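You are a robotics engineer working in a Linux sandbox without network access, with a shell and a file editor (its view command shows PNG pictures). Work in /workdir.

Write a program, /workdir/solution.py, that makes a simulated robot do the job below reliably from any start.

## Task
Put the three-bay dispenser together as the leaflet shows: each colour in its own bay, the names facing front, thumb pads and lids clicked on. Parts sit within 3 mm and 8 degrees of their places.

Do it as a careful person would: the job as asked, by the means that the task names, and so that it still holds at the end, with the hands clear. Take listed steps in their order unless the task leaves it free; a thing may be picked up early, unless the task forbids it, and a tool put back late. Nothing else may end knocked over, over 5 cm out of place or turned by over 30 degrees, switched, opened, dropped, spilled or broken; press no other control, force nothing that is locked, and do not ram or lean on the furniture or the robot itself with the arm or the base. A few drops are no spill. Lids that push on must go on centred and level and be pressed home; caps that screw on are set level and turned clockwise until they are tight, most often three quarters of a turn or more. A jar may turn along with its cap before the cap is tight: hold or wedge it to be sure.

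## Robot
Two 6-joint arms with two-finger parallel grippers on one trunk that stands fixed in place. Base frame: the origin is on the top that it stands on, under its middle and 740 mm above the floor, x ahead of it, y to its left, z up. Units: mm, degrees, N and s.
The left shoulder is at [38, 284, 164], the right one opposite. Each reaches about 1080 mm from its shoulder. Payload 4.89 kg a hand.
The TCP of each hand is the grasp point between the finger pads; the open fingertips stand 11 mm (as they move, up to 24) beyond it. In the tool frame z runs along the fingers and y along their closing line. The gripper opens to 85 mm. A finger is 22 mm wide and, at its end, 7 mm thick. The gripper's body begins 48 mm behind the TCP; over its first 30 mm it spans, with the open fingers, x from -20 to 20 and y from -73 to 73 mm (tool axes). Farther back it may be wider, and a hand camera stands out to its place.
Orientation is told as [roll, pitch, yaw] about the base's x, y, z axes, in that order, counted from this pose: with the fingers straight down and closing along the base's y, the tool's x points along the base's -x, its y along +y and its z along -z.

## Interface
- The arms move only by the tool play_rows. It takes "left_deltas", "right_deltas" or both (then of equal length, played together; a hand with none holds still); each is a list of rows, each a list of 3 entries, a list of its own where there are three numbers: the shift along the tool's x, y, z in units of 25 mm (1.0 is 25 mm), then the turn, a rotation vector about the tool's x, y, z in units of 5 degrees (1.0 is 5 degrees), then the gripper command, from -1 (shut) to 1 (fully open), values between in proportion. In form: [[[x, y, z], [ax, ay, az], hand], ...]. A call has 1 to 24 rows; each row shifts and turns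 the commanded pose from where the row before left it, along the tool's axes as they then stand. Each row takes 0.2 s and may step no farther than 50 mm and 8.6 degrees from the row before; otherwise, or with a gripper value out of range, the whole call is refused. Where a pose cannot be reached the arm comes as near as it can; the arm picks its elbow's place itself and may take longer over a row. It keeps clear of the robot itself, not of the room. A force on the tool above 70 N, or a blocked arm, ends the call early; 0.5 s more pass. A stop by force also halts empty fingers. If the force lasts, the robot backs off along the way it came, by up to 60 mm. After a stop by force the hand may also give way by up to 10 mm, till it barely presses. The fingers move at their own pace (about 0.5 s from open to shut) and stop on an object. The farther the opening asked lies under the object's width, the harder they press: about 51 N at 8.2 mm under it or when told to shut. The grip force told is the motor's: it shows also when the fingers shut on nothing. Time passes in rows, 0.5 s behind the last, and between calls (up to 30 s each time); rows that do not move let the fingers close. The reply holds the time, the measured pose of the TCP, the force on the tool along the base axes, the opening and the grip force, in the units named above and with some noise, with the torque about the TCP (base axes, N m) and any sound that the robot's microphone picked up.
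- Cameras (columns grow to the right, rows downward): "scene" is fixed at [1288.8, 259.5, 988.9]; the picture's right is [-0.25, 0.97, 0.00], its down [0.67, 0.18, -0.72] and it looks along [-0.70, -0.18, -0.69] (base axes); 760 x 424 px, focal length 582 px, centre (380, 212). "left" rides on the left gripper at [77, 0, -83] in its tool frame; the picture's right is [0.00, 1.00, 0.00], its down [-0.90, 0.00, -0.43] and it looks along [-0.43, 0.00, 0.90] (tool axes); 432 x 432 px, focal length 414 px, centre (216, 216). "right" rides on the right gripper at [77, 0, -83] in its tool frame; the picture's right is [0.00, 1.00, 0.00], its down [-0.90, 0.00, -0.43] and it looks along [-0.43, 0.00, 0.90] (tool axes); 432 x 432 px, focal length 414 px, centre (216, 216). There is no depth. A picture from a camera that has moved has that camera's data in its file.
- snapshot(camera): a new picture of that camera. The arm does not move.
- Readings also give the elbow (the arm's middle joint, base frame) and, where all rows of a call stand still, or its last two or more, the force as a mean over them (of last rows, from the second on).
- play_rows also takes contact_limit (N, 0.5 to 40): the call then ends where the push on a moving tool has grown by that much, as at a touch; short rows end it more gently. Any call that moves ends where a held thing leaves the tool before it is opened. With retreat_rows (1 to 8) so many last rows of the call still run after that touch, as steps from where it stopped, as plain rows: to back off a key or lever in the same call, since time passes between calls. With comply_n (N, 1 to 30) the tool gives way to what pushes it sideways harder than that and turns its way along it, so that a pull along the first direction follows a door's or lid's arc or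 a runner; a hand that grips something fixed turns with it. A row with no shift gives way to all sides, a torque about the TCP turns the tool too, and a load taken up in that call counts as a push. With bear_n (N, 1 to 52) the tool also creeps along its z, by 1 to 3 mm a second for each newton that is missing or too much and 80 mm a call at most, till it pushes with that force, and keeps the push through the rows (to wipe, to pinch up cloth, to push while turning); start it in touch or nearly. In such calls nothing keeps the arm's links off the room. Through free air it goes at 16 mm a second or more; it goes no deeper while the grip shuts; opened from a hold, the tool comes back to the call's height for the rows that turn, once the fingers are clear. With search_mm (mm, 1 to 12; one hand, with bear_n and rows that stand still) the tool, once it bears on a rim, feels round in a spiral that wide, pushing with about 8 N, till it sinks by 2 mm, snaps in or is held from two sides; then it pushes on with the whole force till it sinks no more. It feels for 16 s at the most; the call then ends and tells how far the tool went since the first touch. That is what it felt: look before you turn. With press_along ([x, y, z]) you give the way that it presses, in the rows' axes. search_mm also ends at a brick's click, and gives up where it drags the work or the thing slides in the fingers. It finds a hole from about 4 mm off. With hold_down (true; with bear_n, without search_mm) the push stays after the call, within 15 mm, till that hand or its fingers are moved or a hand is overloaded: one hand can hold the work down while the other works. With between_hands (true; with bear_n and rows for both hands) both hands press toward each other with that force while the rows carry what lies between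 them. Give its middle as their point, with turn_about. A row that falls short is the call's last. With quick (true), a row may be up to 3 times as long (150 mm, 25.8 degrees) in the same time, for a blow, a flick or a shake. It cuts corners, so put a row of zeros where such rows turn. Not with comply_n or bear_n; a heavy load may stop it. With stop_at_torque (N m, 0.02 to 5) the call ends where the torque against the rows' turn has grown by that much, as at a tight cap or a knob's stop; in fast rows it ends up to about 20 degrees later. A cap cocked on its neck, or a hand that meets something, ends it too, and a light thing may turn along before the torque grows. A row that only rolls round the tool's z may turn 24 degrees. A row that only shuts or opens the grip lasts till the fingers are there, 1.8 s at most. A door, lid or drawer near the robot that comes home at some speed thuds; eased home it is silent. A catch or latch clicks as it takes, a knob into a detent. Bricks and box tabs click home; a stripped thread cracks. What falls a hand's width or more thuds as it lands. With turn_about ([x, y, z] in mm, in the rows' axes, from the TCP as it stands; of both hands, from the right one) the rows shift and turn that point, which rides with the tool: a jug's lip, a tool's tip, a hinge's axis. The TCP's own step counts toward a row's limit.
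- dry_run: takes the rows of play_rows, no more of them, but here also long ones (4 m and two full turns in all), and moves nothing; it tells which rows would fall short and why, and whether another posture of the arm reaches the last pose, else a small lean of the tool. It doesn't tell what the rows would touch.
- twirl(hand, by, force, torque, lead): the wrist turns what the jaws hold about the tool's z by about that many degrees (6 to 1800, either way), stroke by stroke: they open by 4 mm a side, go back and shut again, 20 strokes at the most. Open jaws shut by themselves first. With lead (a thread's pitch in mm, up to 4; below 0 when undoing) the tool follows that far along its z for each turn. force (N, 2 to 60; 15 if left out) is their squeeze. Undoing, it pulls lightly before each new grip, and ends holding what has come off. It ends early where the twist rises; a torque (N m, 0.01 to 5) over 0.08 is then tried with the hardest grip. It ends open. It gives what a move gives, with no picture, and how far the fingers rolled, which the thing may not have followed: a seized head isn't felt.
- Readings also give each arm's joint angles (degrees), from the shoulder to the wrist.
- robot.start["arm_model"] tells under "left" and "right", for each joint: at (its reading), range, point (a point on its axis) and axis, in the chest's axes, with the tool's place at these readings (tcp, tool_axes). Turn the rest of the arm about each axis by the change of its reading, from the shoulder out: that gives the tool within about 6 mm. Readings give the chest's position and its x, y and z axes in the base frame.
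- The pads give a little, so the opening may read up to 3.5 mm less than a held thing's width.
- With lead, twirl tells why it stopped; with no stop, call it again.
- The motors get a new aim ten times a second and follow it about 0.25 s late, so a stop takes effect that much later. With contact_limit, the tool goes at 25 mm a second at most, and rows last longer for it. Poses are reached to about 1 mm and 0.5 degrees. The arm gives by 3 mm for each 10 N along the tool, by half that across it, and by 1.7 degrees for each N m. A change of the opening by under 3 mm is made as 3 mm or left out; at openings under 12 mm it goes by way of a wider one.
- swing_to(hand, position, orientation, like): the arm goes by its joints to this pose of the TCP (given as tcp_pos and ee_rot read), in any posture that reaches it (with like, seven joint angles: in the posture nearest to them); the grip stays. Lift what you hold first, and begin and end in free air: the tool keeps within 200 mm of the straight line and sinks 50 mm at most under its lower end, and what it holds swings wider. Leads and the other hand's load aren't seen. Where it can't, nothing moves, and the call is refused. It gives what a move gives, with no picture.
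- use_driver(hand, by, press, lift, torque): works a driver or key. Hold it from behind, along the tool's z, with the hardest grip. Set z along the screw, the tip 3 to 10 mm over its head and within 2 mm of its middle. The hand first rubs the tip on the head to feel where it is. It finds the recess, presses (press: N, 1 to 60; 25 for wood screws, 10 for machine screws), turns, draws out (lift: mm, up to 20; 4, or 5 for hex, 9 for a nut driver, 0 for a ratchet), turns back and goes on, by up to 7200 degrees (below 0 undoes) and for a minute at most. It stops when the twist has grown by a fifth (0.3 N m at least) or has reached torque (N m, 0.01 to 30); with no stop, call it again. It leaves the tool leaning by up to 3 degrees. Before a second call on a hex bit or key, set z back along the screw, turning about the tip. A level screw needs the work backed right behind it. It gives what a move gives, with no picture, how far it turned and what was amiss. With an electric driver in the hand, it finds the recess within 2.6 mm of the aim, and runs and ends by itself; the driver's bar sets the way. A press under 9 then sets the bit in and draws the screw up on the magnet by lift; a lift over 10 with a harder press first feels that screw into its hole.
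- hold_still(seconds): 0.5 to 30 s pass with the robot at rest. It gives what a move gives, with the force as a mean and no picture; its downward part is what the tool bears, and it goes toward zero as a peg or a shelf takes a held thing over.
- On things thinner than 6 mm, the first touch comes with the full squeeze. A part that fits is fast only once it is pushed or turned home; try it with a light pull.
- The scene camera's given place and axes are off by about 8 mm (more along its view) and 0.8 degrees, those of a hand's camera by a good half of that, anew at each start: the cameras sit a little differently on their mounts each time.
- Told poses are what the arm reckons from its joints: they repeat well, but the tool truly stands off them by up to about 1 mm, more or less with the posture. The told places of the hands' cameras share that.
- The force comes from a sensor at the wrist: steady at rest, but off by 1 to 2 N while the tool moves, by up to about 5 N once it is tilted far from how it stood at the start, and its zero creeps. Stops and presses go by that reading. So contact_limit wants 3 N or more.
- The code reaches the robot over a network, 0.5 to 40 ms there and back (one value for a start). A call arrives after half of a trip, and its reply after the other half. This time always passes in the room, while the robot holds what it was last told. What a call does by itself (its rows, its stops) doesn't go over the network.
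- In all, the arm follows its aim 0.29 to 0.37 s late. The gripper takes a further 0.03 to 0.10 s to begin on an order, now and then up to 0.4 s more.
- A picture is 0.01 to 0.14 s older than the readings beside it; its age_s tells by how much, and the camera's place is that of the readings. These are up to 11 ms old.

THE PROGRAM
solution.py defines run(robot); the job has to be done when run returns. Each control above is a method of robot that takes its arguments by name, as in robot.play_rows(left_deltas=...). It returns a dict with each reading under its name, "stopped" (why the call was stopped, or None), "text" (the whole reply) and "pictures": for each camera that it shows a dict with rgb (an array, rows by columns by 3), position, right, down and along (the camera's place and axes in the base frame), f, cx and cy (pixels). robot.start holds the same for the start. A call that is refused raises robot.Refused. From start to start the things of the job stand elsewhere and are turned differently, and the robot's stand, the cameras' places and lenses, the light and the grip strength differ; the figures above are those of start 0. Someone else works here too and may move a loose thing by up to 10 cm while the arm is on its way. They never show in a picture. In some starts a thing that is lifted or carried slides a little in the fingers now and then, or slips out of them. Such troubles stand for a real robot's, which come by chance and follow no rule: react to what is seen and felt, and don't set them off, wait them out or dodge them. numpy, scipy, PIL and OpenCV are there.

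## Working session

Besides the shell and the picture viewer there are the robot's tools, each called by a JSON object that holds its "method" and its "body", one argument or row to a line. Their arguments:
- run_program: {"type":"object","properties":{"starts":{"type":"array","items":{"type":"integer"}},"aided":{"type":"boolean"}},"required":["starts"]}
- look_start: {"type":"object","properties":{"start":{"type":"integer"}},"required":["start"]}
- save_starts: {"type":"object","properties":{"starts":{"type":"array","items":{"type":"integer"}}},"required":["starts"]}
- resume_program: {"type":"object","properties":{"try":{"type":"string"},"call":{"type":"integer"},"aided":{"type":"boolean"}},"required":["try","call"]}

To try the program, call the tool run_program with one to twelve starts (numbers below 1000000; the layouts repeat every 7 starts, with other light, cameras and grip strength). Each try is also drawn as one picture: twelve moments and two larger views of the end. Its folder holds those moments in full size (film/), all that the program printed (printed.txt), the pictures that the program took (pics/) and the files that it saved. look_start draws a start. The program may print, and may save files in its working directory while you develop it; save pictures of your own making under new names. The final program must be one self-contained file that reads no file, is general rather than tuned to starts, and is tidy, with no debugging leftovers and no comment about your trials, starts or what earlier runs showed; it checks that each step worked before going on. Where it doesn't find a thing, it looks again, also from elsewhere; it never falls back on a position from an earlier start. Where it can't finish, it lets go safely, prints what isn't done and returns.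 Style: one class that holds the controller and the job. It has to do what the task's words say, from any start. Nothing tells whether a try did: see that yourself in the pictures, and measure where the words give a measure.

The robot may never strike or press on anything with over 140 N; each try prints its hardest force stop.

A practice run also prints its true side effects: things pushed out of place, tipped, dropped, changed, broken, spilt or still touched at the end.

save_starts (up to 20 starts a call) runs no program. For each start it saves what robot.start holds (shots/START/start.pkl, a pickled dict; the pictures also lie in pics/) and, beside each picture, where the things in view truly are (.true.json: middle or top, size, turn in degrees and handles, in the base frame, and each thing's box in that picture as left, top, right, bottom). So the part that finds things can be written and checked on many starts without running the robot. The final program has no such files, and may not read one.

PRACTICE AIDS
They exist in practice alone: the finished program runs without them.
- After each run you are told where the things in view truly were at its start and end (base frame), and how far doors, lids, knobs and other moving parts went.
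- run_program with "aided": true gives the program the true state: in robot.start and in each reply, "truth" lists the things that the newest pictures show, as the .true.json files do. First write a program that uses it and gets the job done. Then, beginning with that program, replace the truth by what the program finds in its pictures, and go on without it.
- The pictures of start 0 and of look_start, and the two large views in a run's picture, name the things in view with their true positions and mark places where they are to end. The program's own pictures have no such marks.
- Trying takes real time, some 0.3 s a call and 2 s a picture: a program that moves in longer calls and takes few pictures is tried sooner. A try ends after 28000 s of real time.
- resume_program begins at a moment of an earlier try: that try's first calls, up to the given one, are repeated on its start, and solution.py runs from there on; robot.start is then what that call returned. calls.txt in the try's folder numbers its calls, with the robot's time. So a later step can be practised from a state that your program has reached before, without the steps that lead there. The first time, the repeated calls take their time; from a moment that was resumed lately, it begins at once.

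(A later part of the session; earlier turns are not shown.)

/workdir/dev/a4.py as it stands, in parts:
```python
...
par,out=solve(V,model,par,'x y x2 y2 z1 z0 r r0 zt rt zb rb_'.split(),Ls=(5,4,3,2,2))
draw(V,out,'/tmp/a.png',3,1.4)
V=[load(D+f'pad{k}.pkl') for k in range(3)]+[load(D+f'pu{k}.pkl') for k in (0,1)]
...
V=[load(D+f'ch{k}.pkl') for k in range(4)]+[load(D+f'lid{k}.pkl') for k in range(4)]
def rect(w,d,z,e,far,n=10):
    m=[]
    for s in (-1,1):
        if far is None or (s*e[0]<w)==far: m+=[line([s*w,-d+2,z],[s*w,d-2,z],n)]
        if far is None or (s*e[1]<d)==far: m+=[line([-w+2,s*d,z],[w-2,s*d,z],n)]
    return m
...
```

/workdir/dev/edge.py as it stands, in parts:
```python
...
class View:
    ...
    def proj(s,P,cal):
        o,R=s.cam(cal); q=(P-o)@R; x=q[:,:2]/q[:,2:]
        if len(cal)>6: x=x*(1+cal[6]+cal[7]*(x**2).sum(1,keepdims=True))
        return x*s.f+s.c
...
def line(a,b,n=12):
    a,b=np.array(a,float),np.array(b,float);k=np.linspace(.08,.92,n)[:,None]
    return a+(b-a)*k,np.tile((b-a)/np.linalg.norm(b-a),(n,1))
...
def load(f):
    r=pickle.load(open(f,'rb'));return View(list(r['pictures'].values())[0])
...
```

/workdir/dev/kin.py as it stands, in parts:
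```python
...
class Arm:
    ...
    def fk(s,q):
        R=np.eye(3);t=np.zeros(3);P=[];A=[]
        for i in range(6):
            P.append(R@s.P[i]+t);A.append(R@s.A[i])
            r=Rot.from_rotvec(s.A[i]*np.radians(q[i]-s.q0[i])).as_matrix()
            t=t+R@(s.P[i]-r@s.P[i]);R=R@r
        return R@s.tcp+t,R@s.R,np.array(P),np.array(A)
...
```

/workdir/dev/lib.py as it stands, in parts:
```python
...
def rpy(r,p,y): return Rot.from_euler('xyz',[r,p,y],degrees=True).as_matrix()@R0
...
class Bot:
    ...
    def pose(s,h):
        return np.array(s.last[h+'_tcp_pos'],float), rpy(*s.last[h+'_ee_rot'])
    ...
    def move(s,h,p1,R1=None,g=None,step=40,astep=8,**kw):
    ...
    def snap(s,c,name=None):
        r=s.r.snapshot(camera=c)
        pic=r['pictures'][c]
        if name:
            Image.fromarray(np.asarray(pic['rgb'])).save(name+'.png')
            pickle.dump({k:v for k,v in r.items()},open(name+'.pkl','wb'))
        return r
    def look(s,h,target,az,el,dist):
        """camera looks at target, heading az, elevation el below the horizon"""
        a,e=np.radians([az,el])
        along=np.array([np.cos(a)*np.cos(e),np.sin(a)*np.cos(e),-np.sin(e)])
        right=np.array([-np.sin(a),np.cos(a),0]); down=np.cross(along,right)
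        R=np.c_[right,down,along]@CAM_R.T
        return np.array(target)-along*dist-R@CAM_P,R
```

View /tmp/b.png

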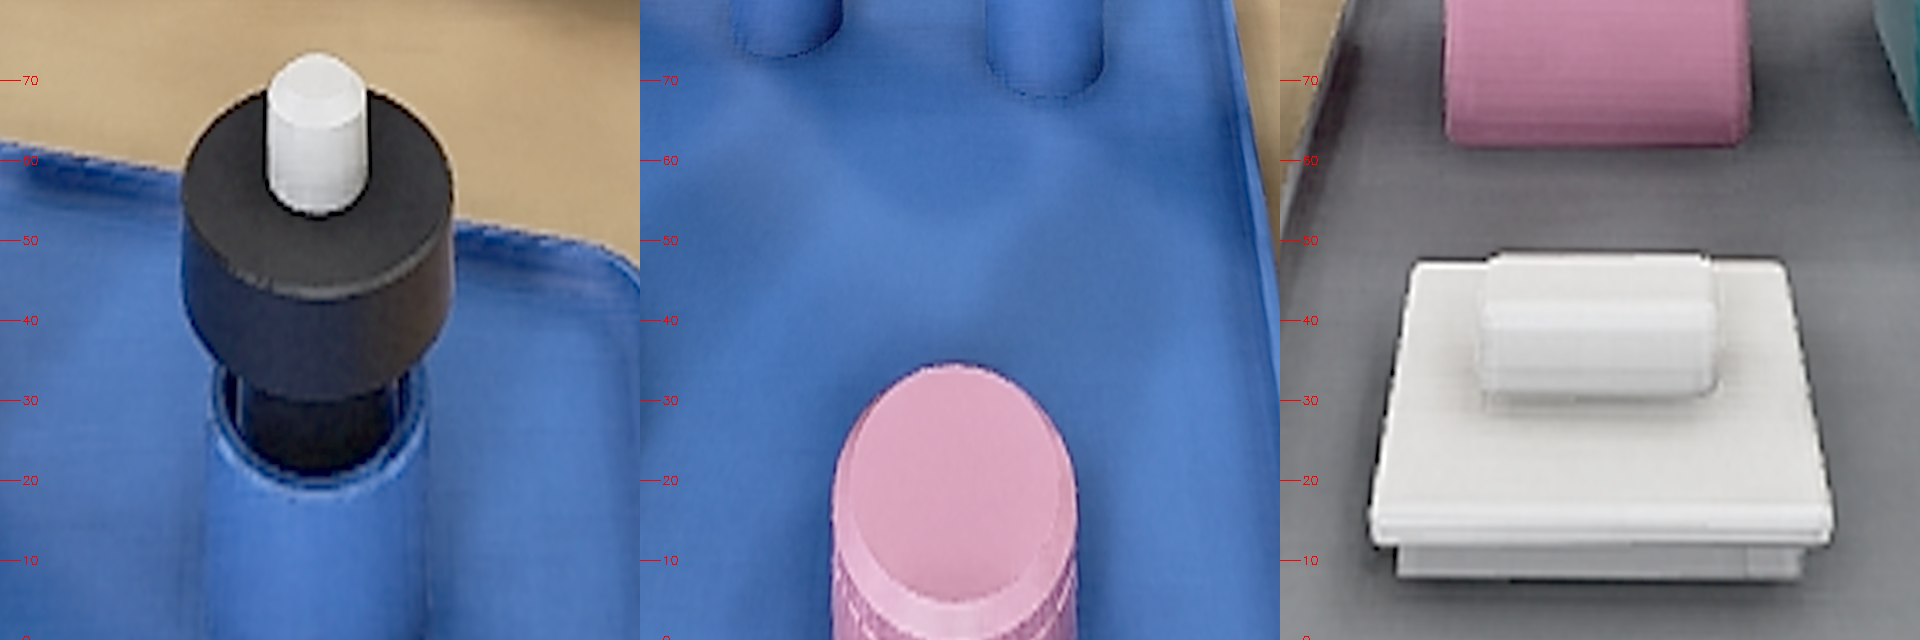

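```bash
cd /workdir; sed -i 's/if far is None or (s\*e\[0\]<w)==far/if far is None or (s*e[0]<round(w\/10)*10)==far/; s/if far is None or (s\*e\[1\]<d)==far/if far is None or (s*e[1]<(23 if d>15 else 7))==far/' dev/a4.py; python3 dev/a4.py | tail -1
cat > dev/e4.py <<'EOF'
def run(robot):
    b=Bot(robot)
    L=Arm(robot.start,'left')
    q=L.q0.copy(); q[1]=-18; q[2]=48; q[3]=q[1]+q[2]; 
    p,R,_,_=L.fk(q)
    p0,_=b.pose('left')
    b.move('left',[p0[0],p0[1],480]); b.move('left',p,R)
    for tgt in ([330,-150,250],[300,0,200]):
      for i in range(5): b.move('right',tgt,rpy(0,0,10),g=0.1)
    for i in range(3):
        b.last=robot.play_rows(right_deltas=[[[0,0,0],[0,0,0],0.1]]); print('zero',b.last['right_tcp_pos'],b.last['right_ee_rot'])
    for i in range(6):
        b.last=robot.play_rows(right_deltas=[[[0.3/25,0,0],[0,0,0],0.1]]); print('0.3',b.last['right_tcp_pos'],b.last['right_ee_rot'])
    for i in range(4):
        b.last=robot.play_rows(right_deltas=[[[0,0,1],[0,0,0],0.1]]); print('down25',b.last['right_tcp_pos'],b.last['right_ee_rot'])
    b.move('right',[280,-200,220],rpy(0,0,30))
    p,R=b.pose('right');t0=time.time()
    for z in (30,71):
     for dy in (-90,-60,-30,0,30):
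      print('z',z,'rel yaw',dy)
      for tilt in (0,10,20,30,40):
        out=[]
        for r_ in (135,150,165,180,195,210,225,240):
            a=np.radians(60);p1=np.array([60+r_*np.cos(a),-420+r_*np.sin(a),z]);R1=rpy(0,tilt,60+dy)
            rv=Rot.from_matrix(R.T@R1).as_rotvec(degrees=True)
            up=np.array([0,0,60.])
            r=robot.dry_run(right_deltas=[[list(R.T@(p1+up+[100*np.cos(a),100*np.sin(a),0]-p)/25),list(rv/5),0.1],[list(R1.T@[-100*np.cos(a),-100*np.sin(a),0]/25),[0,0,0],0.1],[list(R1.T@-up/25),[0,0,0],0.1]])
            out.append(' ok ' if 'every row is in reach' in r['text'] else ' -- ')
        print('  tilt',tilt,''.join(out))
    print(time.time()-t0)
EOF
cat dev/lib.py dev/kin.py dev/e4.py > solution.py
```

```text
mad 0.212 {'x': 544.322, 'y': 98.616, 'yaw': 44.961, 'w': 29.089, 'd': 25.107, 'z': 14.572, 'z0': 12.622, 'hw': 16.581, 'hd': 7.165, 'hz': 25.926}Traceback (most recent call last):
  File "/workdir/dev/a4.py", line 60, in <module>
    par,out=solve(V,model,par,'x y yaw w d z wi di lw l0 l1'.split(),Ls=(4,3,2,2))
            ~~~~~^^^^^^^^^^^^^^^^^^^^^^^^^^^^^^^^^^^^^^^^^^^^^^^^^^^^^^^^^^^^^^^^^
  File "/workdir/dev/edge.py", line 54, in solve
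    r=least_squares(res,[par[k] for k in free],loss='cauchy',f_scale=L/5,x_scale='jac',max_nfev=8)
    return func(*args, **kwargs)
    result = trf(vector_fun.fun, vector_fun.jac, x0, f0, J0, lb, ub, ftol, xtol,
                 gtol, max_nfev, x_scale, loss_function, tr_solver,
                 tr_options.copy(), verbose, callback=callback_wrapped)
    return trf_no_bounds(
        fun, jac, x0, f0, J0, ftol, xtol, gtol, max_nfev, x_scale,
        loss_function, tr_solver, tr_options, verbose, callback=callback)
    f_new = fun(x_new)
    self._update_fun()
    ~~~~~~~~~~~~~~~~^^
    self.f = self.fun_wrapped(xp_copy(self.x))
             ~~~~~~~~~~~~~~~~^^^^^^^^^^^^^^^^^
    return np.atleast_1d(self.fun(x))
                         ~~~~~~~~^^^
    return self.f(x, *self.args, **self.kwargs)
           ~~~~~~^^^^^^^^^^^^^^^^^^^^^^^^^^^^^^
  File "/workdir/dev/edge.py", line 53, in res
    return np.concatenate([(((v.proj(pts(p,v)[0],cal(p))-e)*n).sum(1))[ok] for v,(e,n,ok) in zip(views,obs)]+[[(p[k]-m)/sd for k,(m,sd) in prior.items()]])
                              ~~~~~~~~~~~~~~~~~~~~~~~~~~^~
ValueError: operands could not be broadcast together with shapes (60,2) (72,2) 
```

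{"method": "run_program", "body": {
  "starts": [0]
}}

```text
start 0: the program ran to its end; ended at 30 s after 426 calls; force stops 0; side effects: none; picture: runs/006_start0/film.png
truly, at the start (base frame, mm): dispenser frame middle [324.0, 20.0, 56.0], turned 55.0 degrees; dispenser pump middle [76.0, -207.0, 37.0], turned 48.0 degrees; shampoo chamber middle [601.0, 297.0, 54.0], turned 45.0 degrees; dispenser pump middle [119.0, -159.0, 37.0], turned 48.0 degrees; rinse chamber middle [474.0, 170.0, 54.0], turned 45.0 degrees; dispenser pump middle [163.0, -111.0, 37.0], turned 48.0 degrees; gel chamber middle [537.0, 233.0, 54.0], turned 45.0 degrees; chamber lid middle [544.0, 99.0, 17.0], turned 45.0 degrees; yellow thumb pad middle [197.0, -230.0, 13.0], turned 48.0 degrees; chamber lid middle [608.0, 163.0, 17.0], turned 45.0 degrees; pink thumb pad middle [241.0, -181.0, 13.0], turned 48.0 degrees; chamber lid middle [672.0, 226.0, 17.0], turned 45.0 degrees; teal thumb pad middle [153.0, -278.0, 13.0], turned 48.0 degrees; dispenser tray middle [573.0, 198.0, 6.0], turned 45.0 degrees; dispenser leaflet middle [189.0, 244.0, 133.0], turned 56.0 degrees
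truly, at the end (base frame, mm): dispenser frame middle [324.0, 20.0, 56.0], turned 55.0 degrees; dispenser pump middle [76.0, -207.0, 37.0], turned 48.0 degrees; shampoo chamber middle [601.0, 297.0, 54.0], turned 45.0 degrees; dispenser pump middle [119.0, -159.0, 37.0], turned 48.0 degrees; rinse chamber middle [474.0, 170.0, 54.0], turned 45.0 degrees; dispenser pump middle [163.0, -111.0, 37.0], turned 48.0 degrees; gel chamber middle [537.0, 233.0, 54.0], turned 45.0 degrees; chamber lid middle [544.0, 99.0, 17.0], turned 45.0 degrees; yellow thumb pad middle [197.0, -230.0, 13.0], turned 48.0 degrees; chamber lid middle [608.0, 163.0, 17.0], turned 45.0 degrees; pink thumb pad middle [241.0, -181.0, 13.0], turned 48.0 degrees; chamber lid middle [672.0, 226.0, 17.0], turned 45.0 degrees; teal thumb pad middle [153.0, -278.0, 13.0], turned 48.0 degrees; dispenser fittings tray middle [160.0, -196.0, 16.0], turned 48.0 degrees
-0.1, -0.2, 9.7]
right t 26.7 at [ 280.1 -200.3  217.8] [0.0, -0.1, 30.3] err [ 0.1 -0.3 -2.2] 0.32 F [0.4, 0.2, -0.7] w 47.4 J [19.4, -28.7, 0.0, 130.0, 101.4, 89.9, -11.0] []
z 30 rel yaw -90
  tilt 0  --  --  --  --  --  --  --  -- 
  tilt 10  --  --  --  --  --  --  --  ok 
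  tilt 20  --  --  --  --  --  --  ok  ok 
  tilt 30  --  --  --  --  --  --  ok  ok 
  tilt 40  --  --  --  --  --  --  ok  ok 
z 30 rel yaw -60
  tilt 0  --  --  --  --  --  --  --  -- 
  tilt 10  --  --  --  --  --  --  ok  ok 
  tilt 20  --  --  --  --  --  ok  ok  ok 
  tilt 30  --  --  --  --  ok  ok  ok  ok 
  tilt 40  --  --  --  ok  ok  ok  ok  ok 
z 30 rel yaw -30
  tilt 0  --  --  --  --  --  --  --  -- 
  tilt 10  --  --  --  --  --  ok  ok  ok 
  tilt 20  --  --  --  --  ok  ok  ok  ok 
  tilt 30  --  --  ok  ok  ok  ok  ok  ok 
  tilt 40  --  ok  ok  ok  ok  ok  ok  ok 
z 30 rel yaw 0
  tilt 0  --  --  --  --  --  --  --  -- 
  tilt 10  --  --  --  --  ok  ok  ok  ok 
  tilt 20  --  ok  ok  ok  ok  ok  ok  ok 
  tilt 30  ok  ok  ok  ok  ok  ok  ok  ok 
  tilt 40  ok  ok  ok  ok  ok  ok  ok  ok 
z 30 rel yaw 30
  tilt 0  --  --  --  --  --  --  --  -- 
  tilt 10  --  --  --  --  --  ok  ok  ok 
  tilt 20  --  --  ok  ok  ok  ok  ok  ok 
  tilt 30  ok  ok  ok  ok  ok  ok  ok  ok 
  tilt 40  ok  ok  ok  ok  ok  ok  ok  ok 
z 71 rel yaw -90
  tilt 0  --  --  --  --  ok  ok  ok  ok 
  tilt 10  --  --  --  --  --  ok  ok  ok 
  tilt 20  --  --  --  --  --  --  ok  ok 
  tilt 30  --  --  --  --  --  --  ok  ok 
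  tilt 40  --  --  --  --  --  --  --  ok 
z 71 rel yaw -60
  tilt 0  --  --  --  --  --  --  ok  ok 
  tilt 10  --  --  --  --  --  --  ok  ok 
  tilt 20  --  --  --  --  --  ok  ok  ok 
  tilt 30  --  --  --  --  ok  ok  ok  ok 
  tilt 40  --  --  --  ok  ok  ok  ok  ok 
z 71 rel yaw -30
  tilt 0  --  --  --  --  --  --  --  ok 
  tilt 10  --  --  --  --  --  ok  ok  ok 
  tilt 20  --  --  --  --  ok  ok  ok  ok 
  tilt 30  --  --  ok  ok  ok  ok  ok  ok 
  tilt 40  --  ok  ok  ok  ok  ok  ok  ok 
z 71 rel yaw 0
  tilt 0  --  --  --  --  --  ok  ok  ok 
  tilt 10  --  --  --  ok  ok  ok  ok  ok 
  tilt 20  --  ok  ok  ok  ok  ok  ok  ok 
  tilt 30  ok  ok  ok  ok  ok  ok  ok  ok 
  tilt 40  ok  ok  ok  ok  ok  ok  ok  ok 
z 71 rel yaw 30
  tilt 0  --  --  --  --  --  ok  ok  ok 
  tilt 10  --  --  --  ok  ok  ok  ok  ok 
  tilt 20  --  ok  ok  ok  ok  ok  ok  ok 
  tilt 30  ok  ok  ok  ok  ok  ok  ok  ok 
  tilt 40  ok  ok  ok  ok  ok  ok  ok  ok 
29.218059539794922
```

```bash
cd /workdir; head -27 runs/006_start0/printed.txt | cut -c1-150; sed -i 's/^def rect(w,d,z,e,far,n=10):/def rect(w,d,z,e,far,n=10,W=29,Dd=25):/; s/round(w\/10)\*10/W/; s/(23 if d>15 else 7)/Dd/' dev/a4.py;  python3 dev/a4.py 2>&1| tail -1
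```

```text
left t 1.4 at [519.5 210.2 480.7] [0.0, -0.1, -0.1] err [-0.4  0.   0.7] 0.1 F [0.3, 0.2, -0.1] w 85.1 J [9.1, 2.5, 0.0, 67.6, 70.1, 90.0, 9.1] []
left t 4.0 at [201.5 261.3 665.2] [-0.1, -0.2, 0.0] err [ 0.2 -0.2 -0.5] 0.21 F [0.2, 0.6, -0.5] w 85.1 J [9.2, -18.2, 0.0, 48.3, 30.3, 90.0, 9.1] []
right t 5.9 at [ 330.2 -150.3  249.5] [-0.2, -0.3, 9.6] err [ 0.2 -0.3 -0.5] 0.54 F [0.4, 0.1, -0.3] w 47.4 J [24.6, -17.4, 0.0, 119.0, 101.8, 90.2, 1
right t 6.7 at [ 330.1 -149.6  250.2] [0.4, 0.2, 10.6] err [0.1 0.4 0.2] 0.75 F [0.4, 0.2, -0.3] w 47.4 J [24.2, -17.3, 0.0, 118.7, 101.2, 89.6, 13.6]
right t 7.5 at [ 330.3 -150.5  250.2] [-0.2, 0.2, 9.9] err [ 0.3 -0.5  0.2] 0.3 F [0.5, 0.1, -0.6] w 47.4 J [24.5, -17.2, 0.0, 118.6, 101.2, 90.2, 14.
right t 8.3 at [ 330.1 -149.5  250.2] [-0.2, -0.3, 9.9] err [0.1 0.5 0.2] 0.37 F [0.2, 0.1, -0.2] w 47.4 J [24.7, -17.4, 0.0, 118.8, 101.7, 90.3, 14.8
right t 9.1 at [ 329.  -149.9  249.3] [0.3, 0.2, 9.9] err [-1.   0.1 -0.7] 0.37 F [-0.2, -0.4, -0.3] w 47.4 J [24.3, -17.4, 0.0, 118.9, 101.4, 89.7, 1
right t 10.8 at [300.5  -0.6 199.6] [-0.4, -0.2, 9.9] err [ 0.5 -0.6 -0.4] 0.46 F [-0.2, 0.1, 0.1] w 47.4 J [44.3, 0.3, 0.0, 111.8, 112.0, 90.5, 34.5]
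right t 11.6 at [3.004e+02 3.000e-01 2.007e+02] [0.3, -0.2, 10.4] err [0.4 0.3 0.7] 0.54 F [0.5, -0.4, 0.1] w 47.4 J [44.1, 0.1, 0.0, 111.9, 112.3, 89
right t 12.4 at [ 2.992e+02 -2.000e-01  1.996e+02] [0.2, 0.3, 9.9] err [-0.8 -0.2 -0.4] 0.37 F [0.0, -0.3, -0.2] w 47.4 J [44.0, 0.2, 0.0, 111.8, 111.
right t 13.2 at [3.004e+02 3.000e-01 1.995e+02] [-0.3, 0.3, 9.9] err [ 0.4  0.3 -0.5] 0.44 F [0.3, -0.2, -0.3] w 47.4 J [44.2, 0.5, 0.0, 111.5, 111.5,
right t 14.0 at [3.002e+02 1.000e-01 2.006e+02] [-0.2, -0.2, 9.9] err [0.2 0.1 0.6] 0.3 F [0.2, 0.0, 0.0] w 47.4 J [44.3, 0.3, 0.0, 111.7, 112.0, 90.3
zero [300.2, 0.1, 200.6] [-0.2, -0.2, 9.9]
zero [300.2, 0.1, 200.6] [-0.2, -0.2, 9.9]
zero [300.2, 0.1, 200.6] [-0.2, -0.2, 9.9]
0.3 [299.3, -0.1, 200.5] [-0.2, -0.2, 9.9]
0.3 [299.3, -0.1, 200.5] [-0.2, -0.2, 9.9]
0.3 [299.3, -0.1, 200.5] [-0.2, -0.2, 9.9]
0.3 [298.5, -0.3, 200.3] [-0.2, -0.2, 9.9]
0.3 [298.5, -0.3, 200.4] [-0.2, -0.2, 9.9]
0.3 [298.5, -0.3, 200.4] [-0.2, -0.2, 9.9]
down25 [298.5, 0.1, 175.0] [-0.3, -0.2, 9.9]
down25 [298.6, -0.0, 150.5] [-0.3, -0.2, 9.9]
down25 [298.5, -0.1, 125.2] [-0.3, -0.1, 9.9]
down25 [299.6, -0.4, 101.8] [-0.1, -0.2, 9.7]
right t 26.7 at [ 280.1 -200.3  217.8] [0.0, -0.1, 30.3] err [ 0.1 -0.3 -2.2] 0.32 F [0.4, 0.2, -0.7] w 47.4 J [19.4, -28.7, 0.0, 130.0, 101.4, 89.9, 
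z 30 rel yaw -90
mad 0.614 {'x': 474.0, 'y': 170.0, 'yaw': 45.0, 'w': 29.0, 'd': 25.0, 'z': 104.0, 'wi': 26.5, 'di': 22.5, 'lw': 25.0, 'l0': 50.0, 'l1': 76.0}
```

```bash
cd /workdir; cat > dev/a5.py <<'EOF'
import sys;sys.path.insert(0,'/workdir/dev')
from edge import *
cal=np.array([1.38,-.5,-6.76,.326,.351,.196])
v=load('/workdir/runs/004_start0/room2.pkl');s=3
X,Z=np.meshgrid(np.arange(-160,160,1/s),np.arange(330,-40,-1/s))
P=np.array([519.9,210.2,355.2])+X.reshape(-1,1)*[1,0,0]+Z.reshape(-1,1)*[0,0,1]
uv=v.proj(P,cal).reshape(*X.shape,2).astype(np.float32)
im=cv2.remap(v.rgb,uv[...,0],uv[...,1],cv2.INTER_CUBIC);im=(255*(im/255.)**.6).astype(np.uint8)
for z in range(-40,330,20): cv2.line(im,(0,(330-z)*s),(960,(330-z)*s),(255,0,0)); cv2.putText(im,str(z),(2,(330-z)*s),0,.4,(255,0,0))
for x in range(-160,160,20): cv2.line(im,((x+160)*s,0),((x+160)*s,1110),(255,0,0)); cv2.putText(im,str(x),((x+160)*s,12),0,.4,(255,0,0))
cv2.imwrite('/tmp/a.png',im[...,::-1])
EOF
python3 dev/a5.py
```

```text
(no output)
```

View /tmp/a.png

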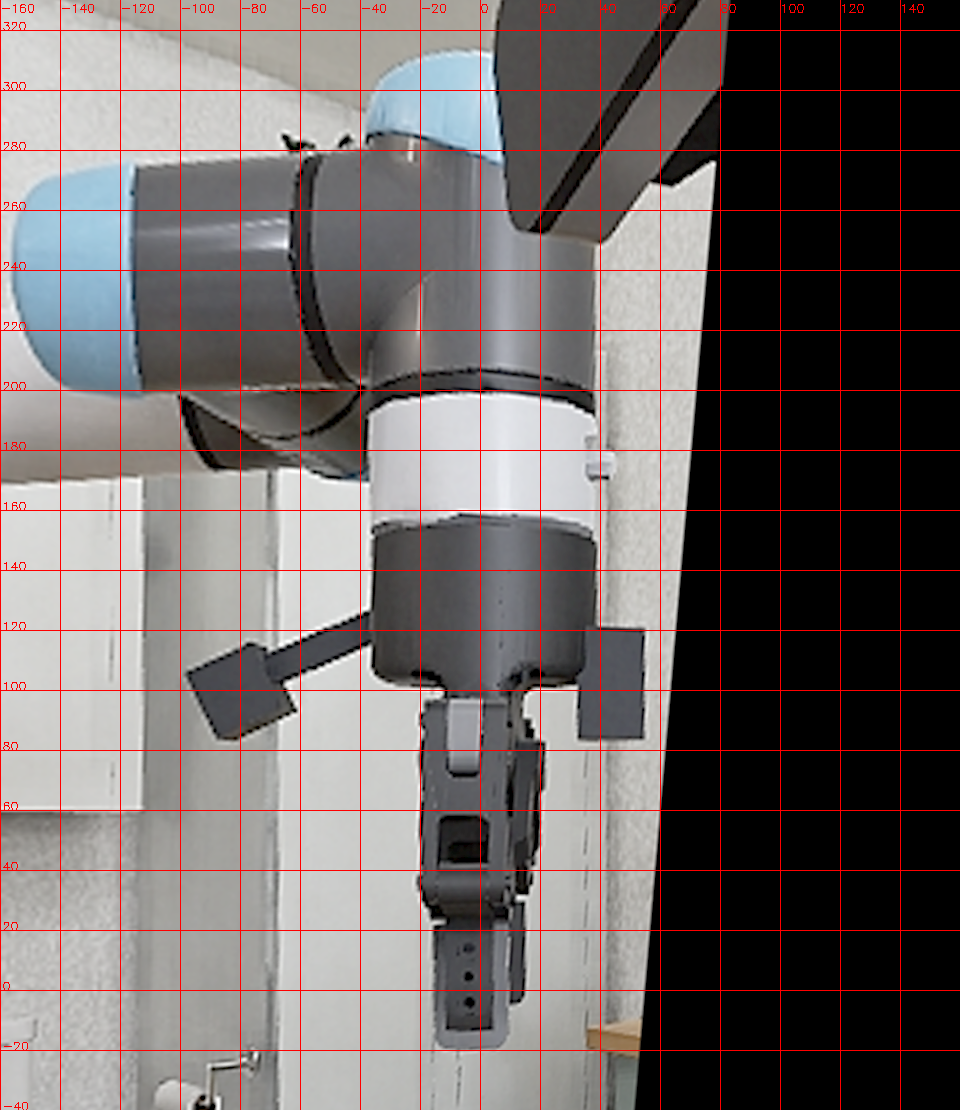

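```bash
cd /workdir; cat > dev/lib2.py <<'EOF'
class B2(Bot):
    def __init__(s,robot):
        super().__init__(robot); s.cmd={h:s.pose(h) for h in ('left','right')}
    def show(s,tag):
        r=s.last
        extra={k:v for k,v in r.items() if not k.startswith(('left','right','chest')) and k not in ('text','truth','pictures','t','stopped')}
        print(f"{tag:14s} t={r['t']} p={r['right_tcp_pos']} rot={r['right_ee_rot']} cmd={s.cmd['right'][0].round(1).tolist()} F={r['right_ft_force']} T={r['right_ft_torque']} w={r['right_gripper_width']} g={r['right_gripper_force']} stop={r['stopped']} {extra}")
    def go(s,p1,R1=None,w=None,h='right',step=40,tag=None,**kw):
        p,R=s.cmd[h]; p1=np.array(p1,float)
        if R1 is None: R1=R
        if w is not None: s.grip[h]=w/42.5-1
        rows=s.rows(p,R,p1,R1,s.grip[h],step)
        for i in range(0,len(rows),24):
            s.last=s.r.play_rows(**{h+'_deltas':rows[i:i+24]},**kw)
            if s.last['stopped']: break
        s.cmd[h]=(p1,R1)
        if tag or s.last['stopped']: s.show(tag or '')
        if s.last['stopped'] or 'bear_n' in kw: s.cmd[h]=s.pose(h)
    def hand(s,w,tag=None):
        s.grip['right']=w/42.5-1
        s.last=s.r.play_rows(right_deltas=[[[0,0,0],[0,0,0],s.grip['right']]])
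        if tag: s.show(tag)
    def bear(s,f,n=5,tag='bear',**kw):
        s.last=s.r.play_rows(right_deltas=[[[0,0,0],[0,0,0],s.grip['right']]]*n,bear_n=f,press_along=list(s.cmd['right'][1].T@[0,0,-1]),**kw)
        s.show(f'{tag}{f}')
    def sync(s): s.cmd['right']=s.pose('right')
    def park(s):
        L=Arm(s.r.start,'left')
        q=L.q0.copy(); q[1]=-18; q[2]=48; q[3]=q[1]+q[2]
        p,R,_,_=L.fk(q); p0,_=s.pose('left')
        s.go([p0[0],p0[1],480],h='left'); s.go(p,R,h='left')
    def truth(s,name=None):
        r=s.snap('scene',name); T={}
        for t in r['truth']: T.setdefault(t['name'],[]).append(t)
        for k in T: T[k].sort(key=lambda t:t['centre'][0])
        return T
def loc(f,x,y,z):
    a=np.radians(f['yaw']); return np.array([f['centre'][0]+x*np.cos(a)-y*np.sin(a),f['centre'][1]+x*np.sin(a)+y*np.cos(a),z])
UP=np.array([0,0,1.])
EOF
cat > dev/e5.py <<'EOF'
def run(robot):
    b=B2(robot); b.park(); T=b.truth(); f=T['dispenser frame'][0]
    def job(name,t,ztip,w,yaw,tilt,dst,zdst,yaw2,travel,lead,forces,off=(0,0)):
        print('=====',name)
        R=rpy(0,tilt,yaw); ext=24 if w<40 else 21.4
        back=-R[:,2]*ext
        p=np.array(t['centre'][:2]+[ztip])+back
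        b.go([*b.cmd['right'][0][:2],travel]); b.go([*p[:2],travel],R,w=w+16); b.go(p+UP*30); b.snap('right',name+'_pre'); b.go(p,step=10,tag='at part')
        b.hand(0,'shut'); b.go(p+UP*45,step=15,tag='lift'); b.go([*p[:2],travel]); b.snap('right',name+'_held')
        R=rpy(0,tilt,yaw2); q=loc(f,dst[0]+off[0],dst[1]+off[1],zdst)-R[:,2]*ext
        b.go([*q[:2],travel],R); b.go(q+UP*(lead+4),tag='above'); b.snap('right',name+'_above')
        print('seat tcp z',q[2])
        b.go(q-UP*3,step=4,contact_limit=5,tag='touch')
        for F in forces: b.bear(F,8)
        b.sync(); b.go(b.cmd['right'][0]+UP*3,tag='relax')
        b.hand(w+12,'open'); b.sync(); b.go(b.cmd['right'][0]+UP*60,tag='up'); b.snap('right',name+'_done')
        print([ (t['name'],t['centre'],t['yaw'],t['tilt']) for k,v in b.truth().items() for t in v if np.hypot(*(np.array(t['centre'][:2])-q[:2]))<40], 'want',loc(f,*dst,0).round(1))
    fy=f['yaw']
    for i,t in enumerate(T['dispenser pump'][::-1]):
        job(f'pump{i}',t,47.5,34,t['yaw']+20,0,(70-70*i,12.8),81.5,fy-90,200,42,(10,20,40),off=[(0,0),(1.5,0),(0,-3)][i])
    for i,(n,x) in enumerate([('pink',0),('yellow',-70),('teal',70)]):
        t=T[n+' thumb pad'][0];tilt=20 if n=='teal' else 0
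        job(n,t,6+11*np.sin(np.radians(tilt)),30,55,tilt,(x,-38.7),76+11*np.sin(np.radians(tilt)),fy-90,200,12,(10,20,30,45))
    for n,x,tilt in [('rinse',0,0),('gel',70,-10),('shampoo',-70,-25)]:
        t=T[n+' chamber'][0]
        job(n,t,75,50,t['yaw'],tilt,(x,12.8),75+88,fy,220 if n=='rinse' else 230,12,(10,20,30,45))
    for i,(x,tilt) in enumerate([(70,0),(0,0),(-70,-25)]):
        t=T['chamber lid'][i];e=11*np.sin(np.radians(-tilt))
        job(f'lid{i}',t,16.5+e,14,t['yaw'],tilt,(x,12.8),16.5+180+e,fy,270,8,(10,20,30,45))
    b.go([420,-100,330],rpy(0,0,fy+90),w=85)
    p,R=b.look('right',loc(f,0,0,130),fy+90,40,330); b.go(p,R); b.snap('right','end')
EOF
cat dev/lib.py dev/kin.py dev/lib2.py dev/e5.py > solution.py
```

```text
(no output)
```

{"method": "run_program", "body": {
  "starts": [3],
  "aided": true
}}

```text
start 3: the program ran to its end; ended at 351 s after 267 calls; force stops 2, the hardest at 70 N; side effects: none; picture: runs/007_start3/film.png
truly, at the start (base frame, mm): dispenser frame middle [371.0, 73.0, 56.0], turned 49.0 degrees; dispenser pump middle [107.0, -164.0, 37.0], turned 56.0 degrees; shampoo chamber middle [591.0, 382.0, 54.0], turned 44.0 degrees; dispenser pump middle [144.0, -111.0, 37.0], turned 56.0 degrees; rinse chamber middle [461.0, 258.0, 54.0], turned 44.0 degrees; dispenser pump middle [180.0, -57.0, 37.0], turned 56.0 degrees; gel chamber middle [526.0, 320.0, 54.0], turned 44.0 degrees; chamber lid middle [531.0, 186.0, 17.0], turned 44.0 degrees; yellow thumb pad middle [231.0, -170.0, 13.0], turned 56.0 degrees; chamber lid middle [596.0, 248.0, 17.0], turned 44.0 degrees; pink thumb pad middle [267.0, -116.0, 13.0], turned 56.0 degrees; chamber lid middle [661.0, 310.0, 17.0], turned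 44.0 degrees; teal thumb pad middle [194.0, -223.0, 13.0], turned 56.0 degrees; dispenser tray middle [561.0, 284.0, 6.0], turned 44.0 degrees; dispenser leaflet middle [201.0, 248.0, 133.0], turned 56.0 degrees
truly, at the end (base frame, mm): dispenser frame middle [313.0, 0.0, 56.0], turned 51.0 degrees; dispenser pump middle [260.0, -47.0, 71.0], turned -56.0 degrees; shampoo chamber middle [503.0, 125.0, 33.0], turned -137.0 degrees; dispenser pump middle [304.0, 8.0, 71.0], turned -54.0 degrees; rinse chamber middle [271.0, -38.0, 135.0], turned 46.0 degrees; dispenser pump middle [348.0, 63.0, 71.0], turned -60.0 degrees; gel chamber middle [328.0, 21.0, 135.0], turned 46.0 degrees; chamber lid middle [572.0, 177.0, 23.0], turned 28.0 degrees; yellow thumb pad middle [300.0, -79.0, 86.0], turned -28.0 degrees; chamber lid middle [590.0, 236.0, 17.0], turned 49.0 degrees; pink thumb pad middle [344.0, -24.0, 86.0], turned -36.0 degrees; chamber lid middle [296.0, -6.0, 177.0], turned 46.0 degrees; teal thumb pad middle [388.0, 30.0, 85.0], turned -36.0 degrees; dispenser tray middle [535.0, 257.0, 6.0], turned 42.0 degrees; dispenser leaflet middle [201.0, 248.0, 133.0], turned 56.0 degrees; dispenser fittings tray middle [169.0, -172.0, 16.0], turned 51.0 degrees
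44.1] cmd=[653.7, 303.0, 87.9] F=[-0.4, -0.5, -0.5] T=[0.1, -0.04, -0.03] w=14.0 g=50.3 stop=None {'stops so far': '2, the hardest at 70 N'}
above          t=332.1 p=[307.3, 17.7, 230.2] rot=[0.1, -26.0, 49.3] cmd=[308.8, 20.9, 234.9] F=[-2.7, -3.7, 28.6] T=[-0.11, 0.08, -0.01] w=14.0 g=50.1 stop=None {'stops so far': '2, the hardest at 70 N'}
seat tcp z 222.9001877680273
touch          t=333.1 p=[307.3, 17.9, 230.2] rot=[0.1, -25.7, 49.3] cmd=[308.8, 20.9, 219.9] F=[0.3, 0.0, 1.9] T=[0.05, -0.08, -0.02] w=14.0 g=49.9 stop=stopped in row 2 (right hand): the force on the tool changed by as much as was asked; the commanded pose now lies on the row's line, as far along as the tool got {'stops so far': '2, the hardest at 70 N', 'stopped in row 2 (right hand)': "the force on the tool changed by as much as was asked; the commanded pose now lies on the row's line, as far along as the tool got"}
bear10         t=335.4 p=[307.3, 17.8, 230.1] rot=[0.1, -25.8, 49.3] cmd=[307.3, 17.9, 230.2] F=[-1.0, -1.1, 9.7] T=[0.01, -0.03, -0.02] w=14.0 g=49.8 stop=None {'stops so far': '2, the hardest at 70 N'}
bear20         t=337.6 p=[307.2, 17.7, 230.1] rot=[0.1, -26.1, 49.3] cmd=[307.3, 17.9, 230.2] F=[-2.1, -2.2, 20.7] T=[0.01, 0.02, -0.02] w=14.0 g=49.7 stop=None {'stops so far': '2, the hardest at 70 N'}
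bear30         t=339.9 p=[307.0, 17.6, 230.0] rot=[0.1, -26.3, 49.3] cmd=[307.3, 17.9, 230.2] F=[-2.9, -2.9, 29.2] T=[-0.03, 0.01, -0.04] w=14.0 g=49.9 stop=None {'stops so far': '2, the hardest at 70 N'}
bear45         t=342.2 p=[306.9, 17.6, 229.9] rot=[0.1, -26.6, 49.3] cmd=[307.3, 17.9, 230.2] F=[-4.9, -4.6, 44.6] T=[-0.1, 0.05, -0.05] w=14.0 g=49.7 stop=None {'stops so far': '2, the hardest at 70 N'}
relax          t=343.0 p=[307.0, 17.6, 229.9] rot=[0.2, -26.6, 49.3] cmd=[306.9, 17.6, 232.9] F=[-3.1, -4.3, 37.7] T=[-0.01, 0.0, 0.03] w=14.0 g=49.4 stop=None {'stops so far': '2, the hardest at 70 N'}
open           t=344.9 p=[306.9, 17.5, 230.3] rot=[0.1, -26.6, 49.3] cmd=[306.9, 17.6, 232.9] F=[-0.6, -0.8, 1.0] T=[0.08, -0.02, -0.01] w=25.6 g=0.0 stop=None {'stops so far': '2, the hardest at 70 N'}
up             t=346.0 p=[308.1, 18.4, 272.4] rot=[0.5, -25.7, 49.2] cmd=[306.9, 17.5, 290.3] F=[-0.2, -0.6, 0.0] T=[0.1, -0.02, -0.02] w=25.6 g=0.1 stop=None {'stops so far': '2, the hardest at 70 N'}
[('dispenser frame', [313.0, 0.0, 56.0], 51.0, 0), ('gel chamber', [328.0, 21.0, 135.0], 46.0, 44), ('chamber lid', [296.0, -6.0, 177.0], 46.0, 45)] want [315.4  28.6   0. ]
```

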